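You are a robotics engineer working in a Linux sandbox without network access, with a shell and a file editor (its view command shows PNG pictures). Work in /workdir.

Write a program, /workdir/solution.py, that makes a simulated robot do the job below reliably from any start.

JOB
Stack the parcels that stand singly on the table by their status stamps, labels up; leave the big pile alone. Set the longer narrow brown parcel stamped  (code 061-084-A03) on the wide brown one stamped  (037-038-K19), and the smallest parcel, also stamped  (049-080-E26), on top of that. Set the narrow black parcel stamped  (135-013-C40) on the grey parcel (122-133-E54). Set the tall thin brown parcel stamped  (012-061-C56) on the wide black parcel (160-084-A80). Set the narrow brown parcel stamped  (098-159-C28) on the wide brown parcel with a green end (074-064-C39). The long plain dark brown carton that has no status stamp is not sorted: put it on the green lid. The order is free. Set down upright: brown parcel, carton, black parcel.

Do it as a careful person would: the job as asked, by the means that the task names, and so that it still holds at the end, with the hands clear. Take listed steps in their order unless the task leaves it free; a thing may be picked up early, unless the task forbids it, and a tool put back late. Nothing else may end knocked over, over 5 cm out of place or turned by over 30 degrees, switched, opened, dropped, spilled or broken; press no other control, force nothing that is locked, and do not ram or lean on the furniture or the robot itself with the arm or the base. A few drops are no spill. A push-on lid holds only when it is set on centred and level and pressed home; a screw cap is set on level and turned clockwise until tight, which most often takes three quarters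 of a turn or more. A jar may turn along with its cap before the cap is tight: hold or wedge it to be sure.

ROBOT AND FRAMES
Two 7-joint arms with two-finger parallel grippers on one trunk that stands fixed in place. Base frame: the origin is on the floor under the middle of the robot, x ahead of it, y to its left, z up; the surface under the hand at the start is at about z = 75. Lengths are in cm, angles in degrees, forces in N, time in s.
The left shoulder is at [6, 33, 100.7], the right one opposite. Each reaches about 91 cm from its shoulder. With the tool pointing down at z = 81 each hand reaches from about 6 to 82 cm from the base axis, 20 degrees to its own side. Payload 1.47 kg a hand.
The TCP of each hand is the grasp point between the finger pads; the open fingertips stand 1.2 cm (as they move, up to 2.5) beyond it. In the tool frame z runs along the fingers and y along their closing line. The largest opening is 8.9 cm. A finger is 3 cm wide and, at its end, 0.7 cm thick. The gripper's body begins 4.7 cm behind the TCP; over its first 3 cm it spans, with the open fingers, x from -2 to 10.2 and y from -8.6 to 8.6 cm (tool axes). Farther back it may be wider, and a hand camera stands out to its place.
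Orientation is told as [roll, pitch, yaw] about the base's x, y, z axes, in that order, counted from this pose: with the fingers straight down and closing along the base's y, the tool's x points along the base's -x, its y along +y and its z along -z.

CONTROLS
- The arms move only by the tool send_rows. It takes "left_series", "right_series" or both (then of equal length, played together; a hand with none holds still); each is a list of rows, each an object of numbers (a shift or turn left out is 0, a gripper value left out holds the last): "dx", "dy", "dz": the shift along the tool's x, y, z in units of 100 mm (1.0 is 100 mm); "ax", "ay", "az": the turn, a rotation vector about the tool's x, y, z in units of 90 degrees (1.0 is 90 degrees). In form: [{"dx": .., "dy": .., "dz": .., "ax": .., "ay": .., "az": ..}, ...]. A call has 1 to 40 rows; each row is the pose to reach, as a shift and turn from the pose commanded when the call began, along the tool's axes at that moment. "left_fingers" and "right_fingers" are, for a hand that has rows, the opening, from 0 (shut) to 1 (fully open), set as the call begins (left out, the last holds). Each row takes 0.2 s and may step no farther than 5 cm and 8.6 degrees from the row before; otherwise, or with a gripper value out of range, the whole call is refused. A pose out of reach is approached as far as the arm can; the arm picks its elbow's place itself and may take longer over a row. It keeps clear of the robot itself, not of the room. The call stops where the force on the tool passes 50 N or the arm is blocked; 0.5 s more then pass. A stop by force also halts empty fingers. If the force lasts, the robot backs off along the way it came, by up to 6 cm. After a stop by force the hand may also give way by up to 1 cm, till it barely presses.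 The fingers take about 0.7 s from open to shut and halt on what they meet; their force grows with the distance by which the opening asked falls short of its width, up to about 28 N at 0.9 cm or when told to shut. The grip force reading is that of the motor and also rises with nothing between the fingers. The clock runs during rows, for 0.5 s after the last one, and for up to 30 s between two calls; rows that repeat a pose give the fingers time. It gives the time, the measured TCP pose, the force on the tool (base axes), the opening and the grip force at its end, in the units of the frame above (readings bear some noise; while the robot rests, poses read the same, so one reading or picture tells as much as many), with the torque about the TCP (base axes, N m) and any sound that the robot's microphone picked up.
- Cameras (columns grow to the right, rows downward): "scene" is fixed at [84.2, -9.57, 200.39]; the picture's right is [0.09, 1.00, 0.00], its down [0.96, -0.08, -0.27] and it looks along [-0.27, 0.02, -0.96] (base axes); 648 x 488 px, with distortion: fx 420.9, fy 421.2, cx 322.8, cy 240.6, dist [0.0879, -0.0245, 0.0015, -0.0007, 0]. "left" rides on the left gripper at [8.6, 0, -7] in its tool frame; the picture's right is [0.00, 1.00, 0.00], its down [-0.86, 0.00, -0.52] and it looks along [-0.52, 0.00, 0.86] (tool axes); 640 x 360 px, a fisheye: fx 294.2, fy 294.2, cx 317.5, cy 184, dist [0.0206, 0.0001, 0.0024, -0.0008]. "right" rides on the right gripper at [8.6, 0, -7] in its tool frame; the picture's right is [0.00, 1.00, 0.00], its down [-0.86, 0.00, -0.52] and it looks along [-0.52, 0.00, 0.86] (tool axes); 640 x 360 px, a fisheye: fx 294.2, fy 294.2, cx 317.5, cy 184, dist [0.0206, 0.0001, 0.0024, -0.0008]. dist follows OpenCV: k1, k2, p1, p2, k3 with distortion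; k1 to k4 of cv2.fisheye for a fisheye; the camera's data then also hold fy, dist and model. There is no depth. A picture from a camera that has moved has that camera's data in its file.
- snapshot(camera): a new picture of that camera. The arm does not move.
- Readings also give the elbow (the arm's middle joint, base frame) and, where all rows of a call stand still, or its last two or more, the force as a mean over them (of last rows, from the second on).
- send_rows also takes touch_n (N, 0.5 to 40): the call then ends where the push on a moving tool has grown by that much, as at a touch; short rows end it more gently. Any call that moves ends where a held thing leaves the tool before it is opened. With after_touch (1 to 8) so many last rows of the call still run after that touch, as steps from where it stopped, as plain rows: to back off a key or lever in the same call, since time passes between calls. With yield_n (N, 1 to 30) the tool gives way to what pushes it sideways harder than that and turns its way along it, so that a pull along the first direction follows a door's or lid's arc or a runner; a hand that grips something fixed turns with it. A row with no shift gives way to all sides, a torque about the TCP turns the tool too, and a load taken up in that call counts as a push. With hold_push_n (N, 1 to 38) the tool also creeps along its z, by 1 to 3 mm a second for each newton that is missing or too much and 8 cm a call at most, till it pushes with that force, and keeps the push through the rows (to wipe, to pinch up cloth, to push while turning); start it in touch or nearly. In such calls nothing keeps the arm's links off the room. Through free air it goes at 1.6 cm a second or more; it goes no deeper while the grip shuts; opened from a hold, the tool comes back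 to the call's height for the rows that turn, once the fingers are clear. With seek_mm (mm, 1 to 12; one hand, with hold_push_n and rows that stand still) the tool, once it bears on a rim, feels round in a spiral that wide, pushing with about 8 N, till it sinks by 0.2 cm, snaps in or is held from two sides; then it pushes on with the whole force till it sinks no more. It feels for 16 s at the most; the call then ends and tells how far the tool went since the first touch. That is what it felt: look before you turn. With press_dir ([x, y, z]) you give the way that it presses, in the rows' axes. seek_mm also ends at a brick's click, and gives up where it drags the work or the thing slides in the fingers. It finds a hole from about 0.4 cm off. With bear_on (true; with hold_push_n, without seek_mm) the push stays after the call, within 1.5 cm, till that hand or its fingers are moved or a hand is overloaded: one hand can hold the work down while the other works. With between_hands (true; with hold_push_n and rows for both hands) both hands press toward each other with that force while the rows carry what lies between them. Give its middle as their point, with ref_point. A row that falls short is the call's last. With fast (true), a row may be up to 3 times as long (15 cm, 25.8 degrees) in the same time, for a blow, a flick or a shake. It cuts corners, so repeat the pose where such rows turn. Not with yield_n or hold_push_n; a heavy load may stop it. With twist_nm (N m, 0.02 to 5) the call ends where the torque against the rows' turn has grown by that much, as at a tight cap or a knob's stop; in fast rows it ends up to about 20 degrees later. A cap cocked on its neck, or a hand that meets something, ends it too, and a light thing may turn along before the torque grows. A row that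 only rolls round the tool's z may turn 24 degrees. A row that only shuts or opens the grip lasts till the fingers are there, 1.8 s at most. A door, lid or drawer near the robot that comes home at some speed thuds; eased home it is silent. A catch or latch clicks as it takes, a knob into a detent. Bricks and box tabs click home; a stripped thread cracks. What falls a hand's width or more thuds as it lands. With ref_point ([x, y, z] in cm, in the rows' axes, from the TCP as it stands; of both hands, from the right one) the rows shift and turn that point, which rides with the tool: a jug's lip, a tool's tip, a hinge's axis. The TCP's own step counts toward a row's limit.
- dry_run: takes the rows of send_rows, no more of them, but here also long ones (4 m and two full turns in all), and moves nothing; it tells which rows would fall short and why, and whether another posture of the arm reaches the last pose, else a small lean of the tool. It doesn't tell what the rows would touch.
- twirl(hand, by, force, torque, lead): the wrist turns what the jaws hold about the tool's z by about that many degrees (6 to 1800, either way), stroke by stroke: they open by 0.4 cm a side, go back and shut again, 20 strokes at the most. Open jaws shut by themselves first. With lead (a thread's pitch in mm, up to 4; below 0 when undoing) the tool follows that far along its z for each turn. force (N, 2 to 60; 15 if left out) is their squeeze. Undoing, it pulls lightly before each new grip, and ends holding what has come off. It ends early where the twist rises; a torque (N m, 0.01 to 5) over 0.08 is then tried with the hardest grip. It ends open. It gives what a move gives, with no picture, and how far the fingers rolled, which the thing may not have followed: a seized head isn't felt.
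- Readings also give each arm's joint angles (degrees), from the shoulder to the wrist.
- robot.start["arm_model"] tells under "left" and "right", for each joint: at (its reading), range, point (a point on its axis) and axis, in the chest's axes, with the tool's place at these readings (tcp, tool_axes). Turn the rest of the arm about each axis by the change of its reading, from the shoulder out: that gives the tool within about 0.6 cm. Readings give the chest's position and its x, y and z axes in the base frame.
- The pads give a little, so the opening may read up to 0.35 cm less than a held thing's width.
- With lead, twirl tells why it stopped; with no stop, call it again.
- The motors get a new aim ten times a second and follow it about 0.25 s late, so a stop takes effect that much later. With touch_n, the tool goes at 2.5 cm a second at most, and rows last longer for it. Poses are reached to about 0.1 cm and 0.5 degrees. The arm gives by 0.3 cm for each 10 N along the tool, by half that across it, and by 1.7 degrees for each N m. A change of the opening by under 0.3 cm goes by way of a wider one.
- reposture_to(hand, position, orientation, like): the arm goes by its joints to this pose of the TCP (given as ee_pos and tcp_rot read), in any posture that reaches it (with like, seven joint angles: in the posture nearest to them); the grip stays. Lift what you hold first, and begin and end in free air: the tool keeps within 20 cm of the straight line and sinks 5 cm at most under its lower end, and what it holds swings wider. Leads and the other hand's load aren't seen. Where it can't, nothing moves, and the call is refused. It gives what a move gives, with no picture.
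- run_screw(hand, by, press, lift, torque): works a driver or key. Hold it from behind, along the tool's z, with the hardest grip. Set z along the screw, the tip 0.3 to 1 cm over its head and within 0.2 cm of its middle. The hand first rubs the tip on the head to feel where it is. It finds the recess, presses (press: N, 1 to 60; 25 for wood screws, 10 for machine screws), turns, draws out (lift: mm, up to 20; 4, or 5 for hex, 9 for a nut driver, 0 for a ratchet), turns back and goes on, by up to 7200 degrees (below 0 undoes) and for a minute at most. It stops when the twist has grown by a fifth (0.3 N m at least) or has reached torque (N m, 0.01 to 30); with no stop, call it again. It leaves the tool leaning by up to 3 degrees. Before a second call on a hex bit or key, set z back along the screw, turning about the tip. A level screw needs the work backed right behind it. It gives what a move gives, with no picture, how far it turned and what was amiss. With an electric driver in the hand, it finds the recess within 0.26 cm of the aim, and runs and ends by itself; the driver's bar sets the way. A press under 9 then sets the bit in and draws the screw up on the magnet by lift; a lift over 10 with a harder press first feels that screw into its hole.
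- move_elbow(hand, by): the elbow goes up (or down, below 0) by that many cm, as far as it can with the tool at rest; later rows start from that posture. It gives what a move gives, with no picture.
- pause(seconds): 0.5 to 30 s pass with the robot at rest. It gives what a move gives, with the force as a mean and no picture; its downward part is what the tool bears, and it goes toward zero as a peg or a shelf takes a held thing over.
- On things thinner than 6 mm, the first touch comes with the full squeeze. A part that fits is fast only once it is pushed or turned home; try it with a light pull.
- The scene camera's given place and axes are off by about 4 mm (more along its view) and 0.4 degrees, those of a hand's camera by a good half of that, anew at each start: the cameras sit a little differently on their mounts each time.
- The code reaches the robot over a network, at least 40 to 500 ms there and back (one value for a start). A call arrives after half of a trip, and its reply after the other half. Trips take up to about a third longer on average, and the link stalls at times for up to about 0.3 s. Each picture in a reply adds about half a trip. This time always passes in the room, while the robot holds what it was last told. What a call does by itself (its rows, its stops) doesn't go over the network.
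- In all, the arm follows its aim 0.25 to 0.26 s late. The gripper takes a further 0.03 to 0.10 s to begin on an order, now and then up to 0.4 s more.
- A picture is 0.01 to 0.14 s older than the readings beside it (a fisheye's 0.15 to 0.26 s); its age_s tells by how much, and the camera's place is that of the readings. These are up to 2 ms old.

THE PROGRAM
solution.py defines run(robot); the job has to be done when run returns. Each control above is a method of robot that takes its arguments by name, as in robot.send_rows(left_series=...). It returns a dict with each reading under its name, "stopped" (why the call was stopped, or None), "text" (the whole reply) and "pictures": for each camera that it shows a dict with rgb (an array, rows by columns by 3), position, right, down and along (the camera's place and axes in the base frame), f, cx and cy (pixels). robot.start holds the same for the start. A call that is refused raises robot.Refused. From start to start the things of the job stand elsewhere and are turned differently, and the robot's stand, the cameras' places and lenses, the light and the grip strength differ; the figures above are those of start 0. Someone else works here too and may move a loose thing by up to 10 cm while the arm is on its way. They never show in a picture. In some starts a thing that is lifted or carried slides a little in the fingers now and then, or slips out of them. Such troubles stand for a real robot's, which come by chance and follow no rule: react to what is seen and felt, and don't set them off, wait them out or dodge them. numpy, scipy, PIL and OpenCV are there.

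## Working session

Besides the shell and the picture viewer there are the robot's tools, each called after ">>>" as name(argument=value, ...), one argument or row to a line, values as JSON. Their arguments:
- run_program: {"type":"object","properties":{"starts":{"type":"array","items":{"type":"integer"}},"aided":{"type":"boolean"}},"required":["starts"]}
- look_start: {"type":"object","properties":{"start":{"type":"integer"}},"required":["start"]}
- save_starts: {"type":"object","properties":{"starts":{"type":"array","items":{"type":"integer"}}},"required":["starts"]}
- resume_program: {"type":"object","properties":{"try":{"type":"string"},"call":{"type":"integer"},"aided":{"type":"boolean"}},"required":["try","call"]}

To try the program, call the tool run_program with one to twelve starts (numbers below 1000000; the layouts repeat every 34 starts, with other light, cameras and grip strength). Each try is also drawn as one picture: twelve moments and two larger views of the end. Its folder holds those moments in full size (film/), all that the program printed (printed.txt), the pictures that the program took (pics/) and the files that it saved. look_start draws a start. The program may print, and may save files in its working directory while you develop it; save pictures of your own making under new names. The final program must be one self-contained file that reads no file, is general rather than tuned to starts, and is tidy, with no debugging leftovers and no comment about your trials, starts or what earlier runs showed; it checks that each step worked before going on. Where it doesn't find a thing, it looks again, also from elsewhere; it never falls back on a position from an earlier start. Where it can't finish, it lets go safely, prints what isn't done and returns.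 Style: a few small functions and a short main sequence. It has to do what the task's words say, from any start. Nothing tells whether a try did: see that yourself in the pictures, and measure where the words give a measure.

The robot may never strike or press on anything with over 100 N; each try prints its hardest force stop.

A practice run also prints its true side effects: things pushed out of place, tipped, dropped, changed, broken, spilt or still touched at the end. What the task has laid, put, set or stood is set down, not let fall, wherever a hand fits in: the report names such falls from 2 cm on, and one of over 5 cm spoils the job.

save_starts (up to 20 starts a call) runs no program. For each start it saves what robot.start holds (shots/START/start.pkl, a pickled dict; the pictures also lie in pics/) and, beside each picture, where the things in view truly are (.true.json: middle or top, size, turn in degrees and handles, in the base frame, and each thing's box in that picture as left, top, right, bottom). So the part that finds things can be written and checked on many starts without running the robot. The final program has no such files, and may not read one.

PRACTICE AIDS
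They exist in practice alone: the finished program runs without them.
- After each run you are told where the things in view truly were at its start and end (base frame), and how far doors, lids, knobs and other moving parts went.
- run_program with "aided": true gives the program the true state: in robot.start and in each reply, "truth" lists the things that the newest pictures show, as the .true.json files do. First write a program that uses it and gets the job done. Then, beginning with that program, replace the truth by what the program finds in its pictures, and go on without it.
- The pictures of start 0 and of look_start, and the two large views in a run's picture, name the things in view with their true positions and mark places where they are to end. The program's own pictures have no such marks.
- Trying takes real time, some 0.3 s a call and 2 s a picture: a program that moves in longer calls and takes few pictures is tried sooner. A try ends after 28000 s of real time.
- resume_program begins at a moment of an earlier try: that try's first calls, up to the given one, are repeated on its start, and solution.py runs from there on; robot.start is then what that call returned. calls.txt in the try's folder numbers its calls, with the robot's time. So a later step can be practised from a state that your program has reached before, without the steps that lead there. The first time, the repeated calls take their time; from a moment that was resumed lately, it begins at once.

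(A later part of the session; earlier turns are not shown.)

>>> run_program(
  starts=[0],
  aided=true,
)

```text
start 0: the program ran to its end; ended at 246 s after 134 calls; force stops 0; side effects: none; picture: runs/006_start0/film.png
truly, at the start (base frame, cm): parcel middle [48.6, -14.7, 78.7], turned -170.0 degrees; parcel middle [80.0, -1.5, 79.0], turned -120.0 degrees; parcel middle [35.9, 11.3, 79.0], turned -114.0 degrees; small carton middle [28.3, -36.4, 78.7], turned 17.0 degrees; storage bin lid middle [79.6, -32.7, 75.8], turned 85.0 degrees; parcel middle [29.2, -22.0, 79.5], turned 0.0 degrees; parcel middle [50.4, -44.6, 79.8], turned -133.0 degrees; parcel middle [29.5, -7.8, 82.2], turned -58.0 degrees; parcel middle [52.2, 1.0, 80.0], turned 0.0 degrees; parcel middle [32.2, 34.9, 78.7], turned 80.0 degrees; parcel middle [54.3, 29.6, 79.4], turned 25.0 degrees
truly, at the end (base frame, cm): parcel middle [80.0, -1.6, 86.7], turned -137.0 degrees; parcel middle [80.0, -1.5, 79.0], turned -120.0 degrees; parcel middle [80.1, -1.6, 94.5], turned -137.0 degrees; small carton middle [79.5, -32.7, 80.4], turned 175.0 degrees; storage bin lid middle [79.6, -32.7, 75.8], turned 85.0 degrees; parcel middle [50.5, -44.7, 89.2], turned 47.0 degrees; parcel middle [50.4, -44.6, 79.8], turned -133.0 degrees; parcel middle [52.1, 0.9, 92.2], turned 0.0 degrees; parcel middle [52.2, 1.0, 80.0], turned 0.0 degrees; parcel middle [54.0, 29.6, 87.6], turned 25.0 degrees; parcel middle [54.3, 29.6, 79.4], turned 25.0 degrees; parcel middle [60.1, 67.2, 114.4], turned -97.0 degrees
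.   0. 110.   0.  80.   0.]
swing t210 r [29.19, -21.96, 112.03] err 0.05 0.2 F [0.4, 1.2, -0.2] [-0.02, -0.05, -0.05] gap 8.83 0.2 q [42, -26, -18, 114, 2, 110, 28] elb 129.37  []
   like [ 19. -15.   0. 110.   0.  80.  19.]
follow t212 r [29.2, -22.08, 92.2] err 0.08 0.2 F [0.4, 0.2, -0.9] [0.0, 0.0, 0.02] gap 8.83 0.0 q [41, -23, -21, 144, 1, 78, 23] elb 129.64  []
dry every row is in reach
follow t215 r [29.22, -21.9, 87.61] err 0.15 0.5 F [0.3, 0.6, 0.3] [-0.02, 0.03, -0.02] gap 8.83 0.1 q [41, -18, -21, 149, 2, 69, 20] elb 130.27  []
follow t219 r [29.2, -21.94, 81.05] err 0.16 0.4 F [0.9, -1.1, 0.3] [0.0, -0.01, 0.0] gap 8.83 0.1 q [42, -8, -22, 153, 5, 55, 17] elb 130.49  []
fingers t221 r [29.22, -21.94, 81.1] err 0.00 0.0 F [-0.76, -0.46, 2.25] [-0.02, 0.0, 0.06] gap 7.53 27.4 q [42, -8, -22, 153, 5, 55, 17] elb 130.49  []
  inhand shut [ 0.02 -0.04 -0.1 ] tilt 0 [75.0, 84.0]
follow t224 r [29.21, -22.13, 93.8] err 0.14 0.2 F [0.8, 0.3, -2.0] [0.01, 0.0, 0.01] gap 7.53 27.5 q [41, -24, -20, 143, 0, 80, 24] elb 129.47  []
  inhand lifted [ 0.01 -0.03 -0.1 ] tilt 0 [87.6, 96.7]
follow t229 r [50.36, -44.49, 93.65] err 0.23 0.1 F [-0.4, -0.1, -1.8] [-0.01, 0.04, 0.01] gap 7.51 26.2 q [28, 11, -37, 111, -12, 73, -51] elb 128.65  []
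  inhand carried [-0.02  0.04 -0.15] tilt 0 [87.5, 96.6]
follow t235 r [50.49, -44.71, 90.9] err 1.56 0.2 F [-0.3, -0.1, -1.3] [0.02, -0.05, 0.01] gap 7.46 25.9 q [30, 14, -40, 113, -10, 68, -52] elb 128.09 stopped in row 18 (right hand): the force on the tool changed by as much as was asked; the commanded pose now lies on the row's line, as far along as the tool got []
  inhand set [-0.01  0.   -0.1 ] tilt 0 [84.7, 93.8]
fingers t238 r [50.44, -44.6, 90.9] err 0.00 0.0 F [-0.01, 0.2, -0.28] [0.0, -0.02, -0.01] gap 8.86 0.1 q [30, 15, -40, 113, -10, 69, -52] elb 128.06  []
follow t240 r [50.51, -44.53, 99.59] err 0.15 0.1 F [-0.1, 0.8, 0.6] [0.0, 0.0, 0.0] gap 8.86 0.0 q [31, 9, -39, 103, -12, 82, -53] elb 128.92  []
  RESULT C40 [ 0.1  -0.1   0.05] {'name': 'parcel', 'centre': [50.5, -44.7, 89.2], 'size': [15.0, 7.4, 9.0], 'yaw': 47.0, 'tilt': 0, 'foot_top_z': [84.7, 93.7]}
follow t242 r [50.35, -44.39, 111.94] err 0.22 0.1 F [0.4, -0.8, 0.1] [-0.03, 0.04, 0.04] gap 8.86 0.0 q [29, 10, -38, 83, -12, 102, -58] elb 128.83  []
swing t245 r [17.37, -57.42, 115.66] err 0.08 0.2 F [0.1, -0.5, -0.6] [0.0, -0.01, 0.0] gap 8.86 0.0 q [-67, -37, 1, 118, 1, 99, -1] elb 127.25  []
   like [-65. -15.   0. 110.   0.  80.  -0.]
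left []
```

```bash
cd /workdir; sed -e 's/stopped in row \([0-9]*\).*as much as was asked.*got/TOUCH \1/' -e 's/ \[\]$//' runs/006_start0/printed.txt | grep -v like | cut -c1-200 | head -66
```

```text
follow t1 l [37.13, 12.68, 111.96] err 0.08 0.0 F [0.1, -0.2, -0.1] [0.0, -0.01, 0.01] gap 8.85 0.0 q [41, -20, -6, 112, -2, 88, -145] elb 129.84 
swing t5 l [17.4, 57.48, 115.69] err 0.02 0.4 F [0.3, 1.4, -0.6] [0.02, 0.0, -0.01] gap 8.85 0.0 q [-66, -37, 1, 118, 1, 99, -1] elb 127.34 
swing t9 r [17.44, -57.48, 115.67] err 0.04 0.2 F [0.0, 0.5, 0.0] [-0.02, -0.02, 0.0] gap 8.87 0.0 q [-66, -37, 1, 118, 0, 99, -1] elb 127.11 
PLAN A03 K19 right cost 4.6 lean 33 [0.  0.  1.5]
swing t13 r [48.6, -14.66, 111.94] err 0.07 0.1 F [-0.5, -0.4, 0.0] [0.05, 0.01, -0.01] gap 8.87 0.1 q [54, -28, -22, 129, -29, 49, 35] elb 128.64 
follow t16 r [48.39, -14.84, 91.53] err 0.38 0.1 F [-0.4, 0.1, 0.4] [0.03, 0.01, -0.01] gap 8.87 0.1 q [40, -12, -20, 150, -48, 12, 54] elb 130.31 
dry every row is in reach
follow t19 r [48.65, -14.74, 85.83] err 0.14 0.1 F [-0.3, 0.5, -1.0] [-0.03, 0.0, 0.0] gap 8.87 0.1 q [33, 0, -17, 146, -75, 3, 80] elb 129.82 
follow t23 r [48.77, -14.66, 80.28] err 0.18 0.3 F [-0.1, 0.0, 0.0] [0.0, 0.01, -0.01] gap 8.87 0.0 q [33, 12, -16, 136, -117, 1, 124] elb 128.2 
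fingers t25 r [48.74, -14.67, 80.27] err 0.00 0.0 F [-0.14, 0.22, 0.42] [-0.22, -0.07, -0.09] gap 7.21 27.6 q [33, 12, -16, 136, -117, 1, 125] elb 128.2 
  inhand shut [-0.14 -0.01 -0.08] tilt 0 [75.0, 82.5]
follow t28 r [48.39, -14.59, 93.23] err 0.25 0.2 F [0.1, 1.2, -2.0] [0.01, 0.01, -0.02] gap 7.21 27.8 q [47, -14, -25, 149, -46, 16, 52] elb 130.21 
  inhand lifted [-0.09  0.01 -0.12] tilt 0 [87.9, 95.6]
follow t34 r [80.06, -1.4, 91.24] err 0.13 0.2 F [-0.5, 0.0, -2.2] [0.02, 0.0, 0.02] gap 7.21 27.2 q [25, 54, -8, 57, 28, 40, -38] elb 113.3 
  inhand carried [-0.19  0.04 -0.01] tilt 1 [85.9, 93.6]
follow t40 r [80.03, -1.47, 88.3] err 1.50 0.2 F [-0.5, -0.1, -1.4] [-0.07, 0.1, 0.01] gap 7.21 27.7 q [25, 56, -7, 58, 28, 38, -39] elb 112.75 TOUCH 20
  inhand set [-0.18 -0.01 -0.05] tilt 0 [83.0, 90.6]
fingers t42 r [80.04, -1.47, 88.3] err 0.00 0.0 F [-0.01, 0.0, -0.27] [0.0, -0.02, -0.01] gap 8.83 0.0 q [25, 56, -7, 58, 28, 38, -39] elb 112.87 
follow t45 r [80.01, -1.54, 96.49] err 0.08 0.1 F [0.1, -0.3, 0.0] [0.0, 0.0, 0.0] gap 8.83 0.1 q [24, 52, -8, 52, 25, 47, -34] elb 114.56 
  RESULT A03 [ 0.   -0.1  -0.05] {'name': 'parcel', 'centre': [80.0, -1.6, 86.7], 'size': [15.0, 7.2, 7.5], 'yaw': -137.0, 'tilt': 0, 'foot_top_z': [83.0, 90.5]}
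PLAN E26 A03 right cost 3.9 lean 33 [0.  0.  2.7]
follow t48 r [76.1, -2.91, 111.94] err 0.08 0.1 F [1.4, 0.9, -0.2] [0.01, -0.03, -0.01] gap 8.83 0.0 q [24, 43, -9, 43, 21, 65, -28] elb 118.73 
swing t50 r [35.87, 11.34, 112.02] err 0.05 0.1 F [-0.2, 0.2, 0.1] [0.0, 0.01, 0.01] gap 8.83 0.1 q [28, -14, 23, 118, 18, 44, -23] elb 130.21 
follow t53 r [35.83, 11.28, 92.7] err 0.07 0.2 F [-0.5, 0.2, 0.6] [-0.01, -0.02, -0.02] gap 8.83 0.0 q [32, 0, 26, 137, 26, 11, -33] elb 129.72 
dry every row is in reach
follow t56 r [36.01, 11.27, 86.64] err 0.18 0.4 F [-1.2, 0.3, -1.0] [0.04, 0.01, 0.03] gap 8.83 0.0 q [31, 10, 29, 139, 31, -1, -40] elb 128.65 
follow t60 r [35.85, 11.38, 81.64] err 0.11 0.1 F [-0.1, 0.9, 0.6] [0.03, -0.02, -0.03] gap 8.83 0.1 q [28, 20, 32, 139, 31, -9, -42] elb 126.99 
fingers t62 r [35.81, 11.36, 81.68] err 0.00 0.0 F [0.21, 0.0, 0.23] [0.09, 0.06, 0.04] gap 6.79 28.1 q [28, 20, 32, 139, 31, -10, -42] elb 127.02 
  inhand shut [-0.06 -0.02 -0.02] tilt 0 [75.0, 83.0]
follow t65 r [35.89, 11.32, 99.95] err 0.20 0.1 F [0.4, 0.3, -1.9] [-0.02, -0.01, 0.0] gap 6.79 28.0 q [32, -8, 23, 132, 22, 24, -28] elb 130.46 
  inhand lifted [-0.01 -0.02  0.05] tilt 0 [93.2, 101.2]
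follow t72 r [79.9, -1.66, 100.25] err 0.15 0.3 F [0.2, -0.1, -1.2] [0.02, -0.01, 0.01] gap 6.79 27.8 q [17, 51, 6, 48, 10, 50, -28] elb 115.08 
  inhand carried [ 0.04  0.04 -0.05] tilt 0 [93.5, 101.6]
follow t77 r [80.1, -1.64, 97.18] err 1.53 0.3 F [0.8, 0.4, -0.3] [-0.04, 0.03, -0.03] gap 6.79 28.2 q [17, 52, 6, 52, 10, 46, -28] elb 114.36 TOUCH 19
  inhand set [ 0.03  0.03 -0.02] tilt 0 [90.5, 98.5]
fingers t80 r [80.09, -1.64, 97.18] err 0.00 0.0 F [0.1, 0.23, 0.08] [0.01, 0.02, 0.02] gap 8.88 0.1 q [17, 52, 6, 52, 10, 46, -28] elb 114.7 
follow t82 r [79.18, -1.83, 104.57] err 0.17 0.1 F [-0.3, -0.1, 0.5] [-0.03, 0.0, -0.02] gap 8.88 0.1 q [18, 50, 6, 43, 9, 57, -26] elb 115.33 
  RESULT E26 [0.1  0.   0.05] {'name': 'parcel', 'centre': [80.1, -1.6, 94.5], 'size': [13.0, 6.8, 8.0], 'yaw': -137.0, 'tilt': 0, 'foot_top_z': [90.5, 98.5]}
PLAN carton lid right cost 3.0 lean 24 [0. 0. 1.]
follow t85 r [76.16, -2.89, 112.03] err 0.03 0.0 F [-0.5, 0.4, -0.5] [0.0, 0.0, -0.03] gap 8.88 0.1 q [17, 42, 6, 44, 9, 63, -24] elb 118.48 
swing t89 r [28.29, -36.41, 112.04] err 0.04 0.2 F [0.0, 0.5, 0.3] [0.0, 0.0, 0.01] gap 8.88 0.1 q [-31, -31, 22, 117, -2, 113, 148] elb 128.17 
follow t92 r [28.24, -36.31, 90.52] err 0.17 0.2 F [0.4, 0.3, 0.0] [0.01, 0.02, 0.03] gap 8.88 0.1 q [-30, -28, 27, 150, 3, 77, 154] elb 128.89 
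dry every row is in reach
follow t95 r [28.37, -36.49, 86.08] err 0.17 0.5 F [-0.7, -0.6, 0.9] [-0.01, 0.02, 0.01] gap 8.88 0.0 q [-31, -23, 29, 154, 2, 68, 156] elb 129.38 
follow t99 r [28.27, -36.37, 79.64] err 0.04 0.4 F [0.2, 0.4, -0.4] [0.01, 0.0, -0.02] gap 8.88 0.1 q [-33, -10, 32, 158, -3, 54, 163] elb 130.54 
fingers t101 r [28.3, -36.4, 79.72] err 0.00 0.0 F [-0.47, 0.02, 2.52] [-0.01, 0.0, 0.11] gap 6.99 27.9 q [-33, -11, 32, 158, -3, 54, 162] elb 130.31 
  inhand shut [ 0.   -0.    0.07] tilt 0 [75.0, 82.5]
follow t104 r [28.37, -36.27, 92.21] err 0.20 0.1 F [-0.1, -0.1, -1.8] [-0.01, 0.06, 0.0] gap 6.99 26.9 q [-30, -29, 26, 148, 2, 80, 154] elb 128.49 
  inhand lifted [-0.02  0.04 -0.04] tilt 0 [87.5, 95.0]
follow t114 r [79.44, -32.66, 84.41] err 0.18 0.5 F [-0.4, -0.2, -1.9] [0.0, 0.04, -0.01] gap 6.99 26.3 q [-26, 52, 37, 79, -48, 38, 33] elb 115.55 
  inhand carried [-0.04 -0.04 -0.04] tilt 0 [79.7, 87.3]
follow t120 r [79.52, -32.76, 81.47] err 1.62 0.3 F [-0.5, 0.7, 0.0] [-0.06, -0.1, -0.03] gap 6.99 25.8 q [-24, 54, 35, 79, -49, 36, 33] elb 114.2 TOUCH 19
  inhand set [-0.03  0.06  0.02] tilt 0 [76.7, 84.2]
fingers t122 r [79.52, -32.76, 81.46] err 0.00 0.0 F [-0.01, -0.26, -0.04] [0.02, -0.04, -0.03] gap 8.89 0.1 q [-24, 54, 35, 79, -49, 36, 33] elb 114.39 
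follow t124 r [79.56, -32.8, 90.32] err 0.08 0.0 F [0.7, -0.1, -0.5] [0.01, 0.02, 0.01] gap 8.89 0.0 q [-26, 47, 39, 77, -42, 45, 28] elb 117.57 
  RESULT carton [-0.1  0.   0. ] {'name': 'small carton', 'centre': [79.5, -32.7, 80.4], 'size': [17.0, 7.0, 7.5], 'yaw': 175.0, 'tilt': 0, 'foot_top_z': [76.7, 84.2]}
PLAN C28 C39 right cost 1.6 lean 33 [0.  0.  1.5]
follow t128 r [78.72, -32.81, 111.89] err 0.12 0.0 F [0.1, 0.4, 0.1] [0.02, -0.01, 0.0] gap 8.89 0.0 q [-17, 44, 42, 44, -35, 76, 17] elb 118.9 
swing t131 r [32.16, 34.86, 112.0] err 0.06 0.3 F [0.1, -0.4, -0.9] [-0.01, -0.01, 0.03] gap 8.89 0.1 q [67, 28, 1, 68, 8, 52, -16] elb 124.33 
follow t133 r [32.11, 34.77, 91.44] err 0.25 0.3 F [0.3, -0.3, -0.1] [0.02, 0.0, 0.04] gap 8.89 0.0 q [64, 34, 5, 92, 11, 22, -22] elb 122.12 
dry every row is in reach
follow t136 r [32.24, 34.96, 85.72] err 0.24 0.3 F [-0.3, 0.1, -0.1] [-0.01, -0.01, 0.0] gap 8.89 0.0 q [64, 40, 6, 92, 11, 16, -22] elb 119.68 
follow t140 r [32.21, 35.01, 80.32] err 0.13 0.3 F [0.0, -0.3, -0.1] [0.05, 0.01, -0.01] gap 8.89 0.1 q [63, 46, 7, 92, 14, 11, -26] elb 117.39 
fingers t142 r [32.22, 35.02, 80.36] err 0.00 0.0 F [0.14, -0.2, 0.33] [0.06, -0.04, 0.02] gap 7.21 28.2 q [63, 46, 7, 92, 14, 11, -26] elb 117.34 
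  inhand shut [0.12 0.   0.01] tilt 0 [75.0, 82.5]
follow t145 r [32.35, 34.75, 92.16] err 0.21 0.3 F [0.8, 0.1, -2.2] [0.02, 0.0, 0.01] gap 7.21 27.6 q [65, 34, 4, 91, 11, 23, -21] elb 122.29 
```

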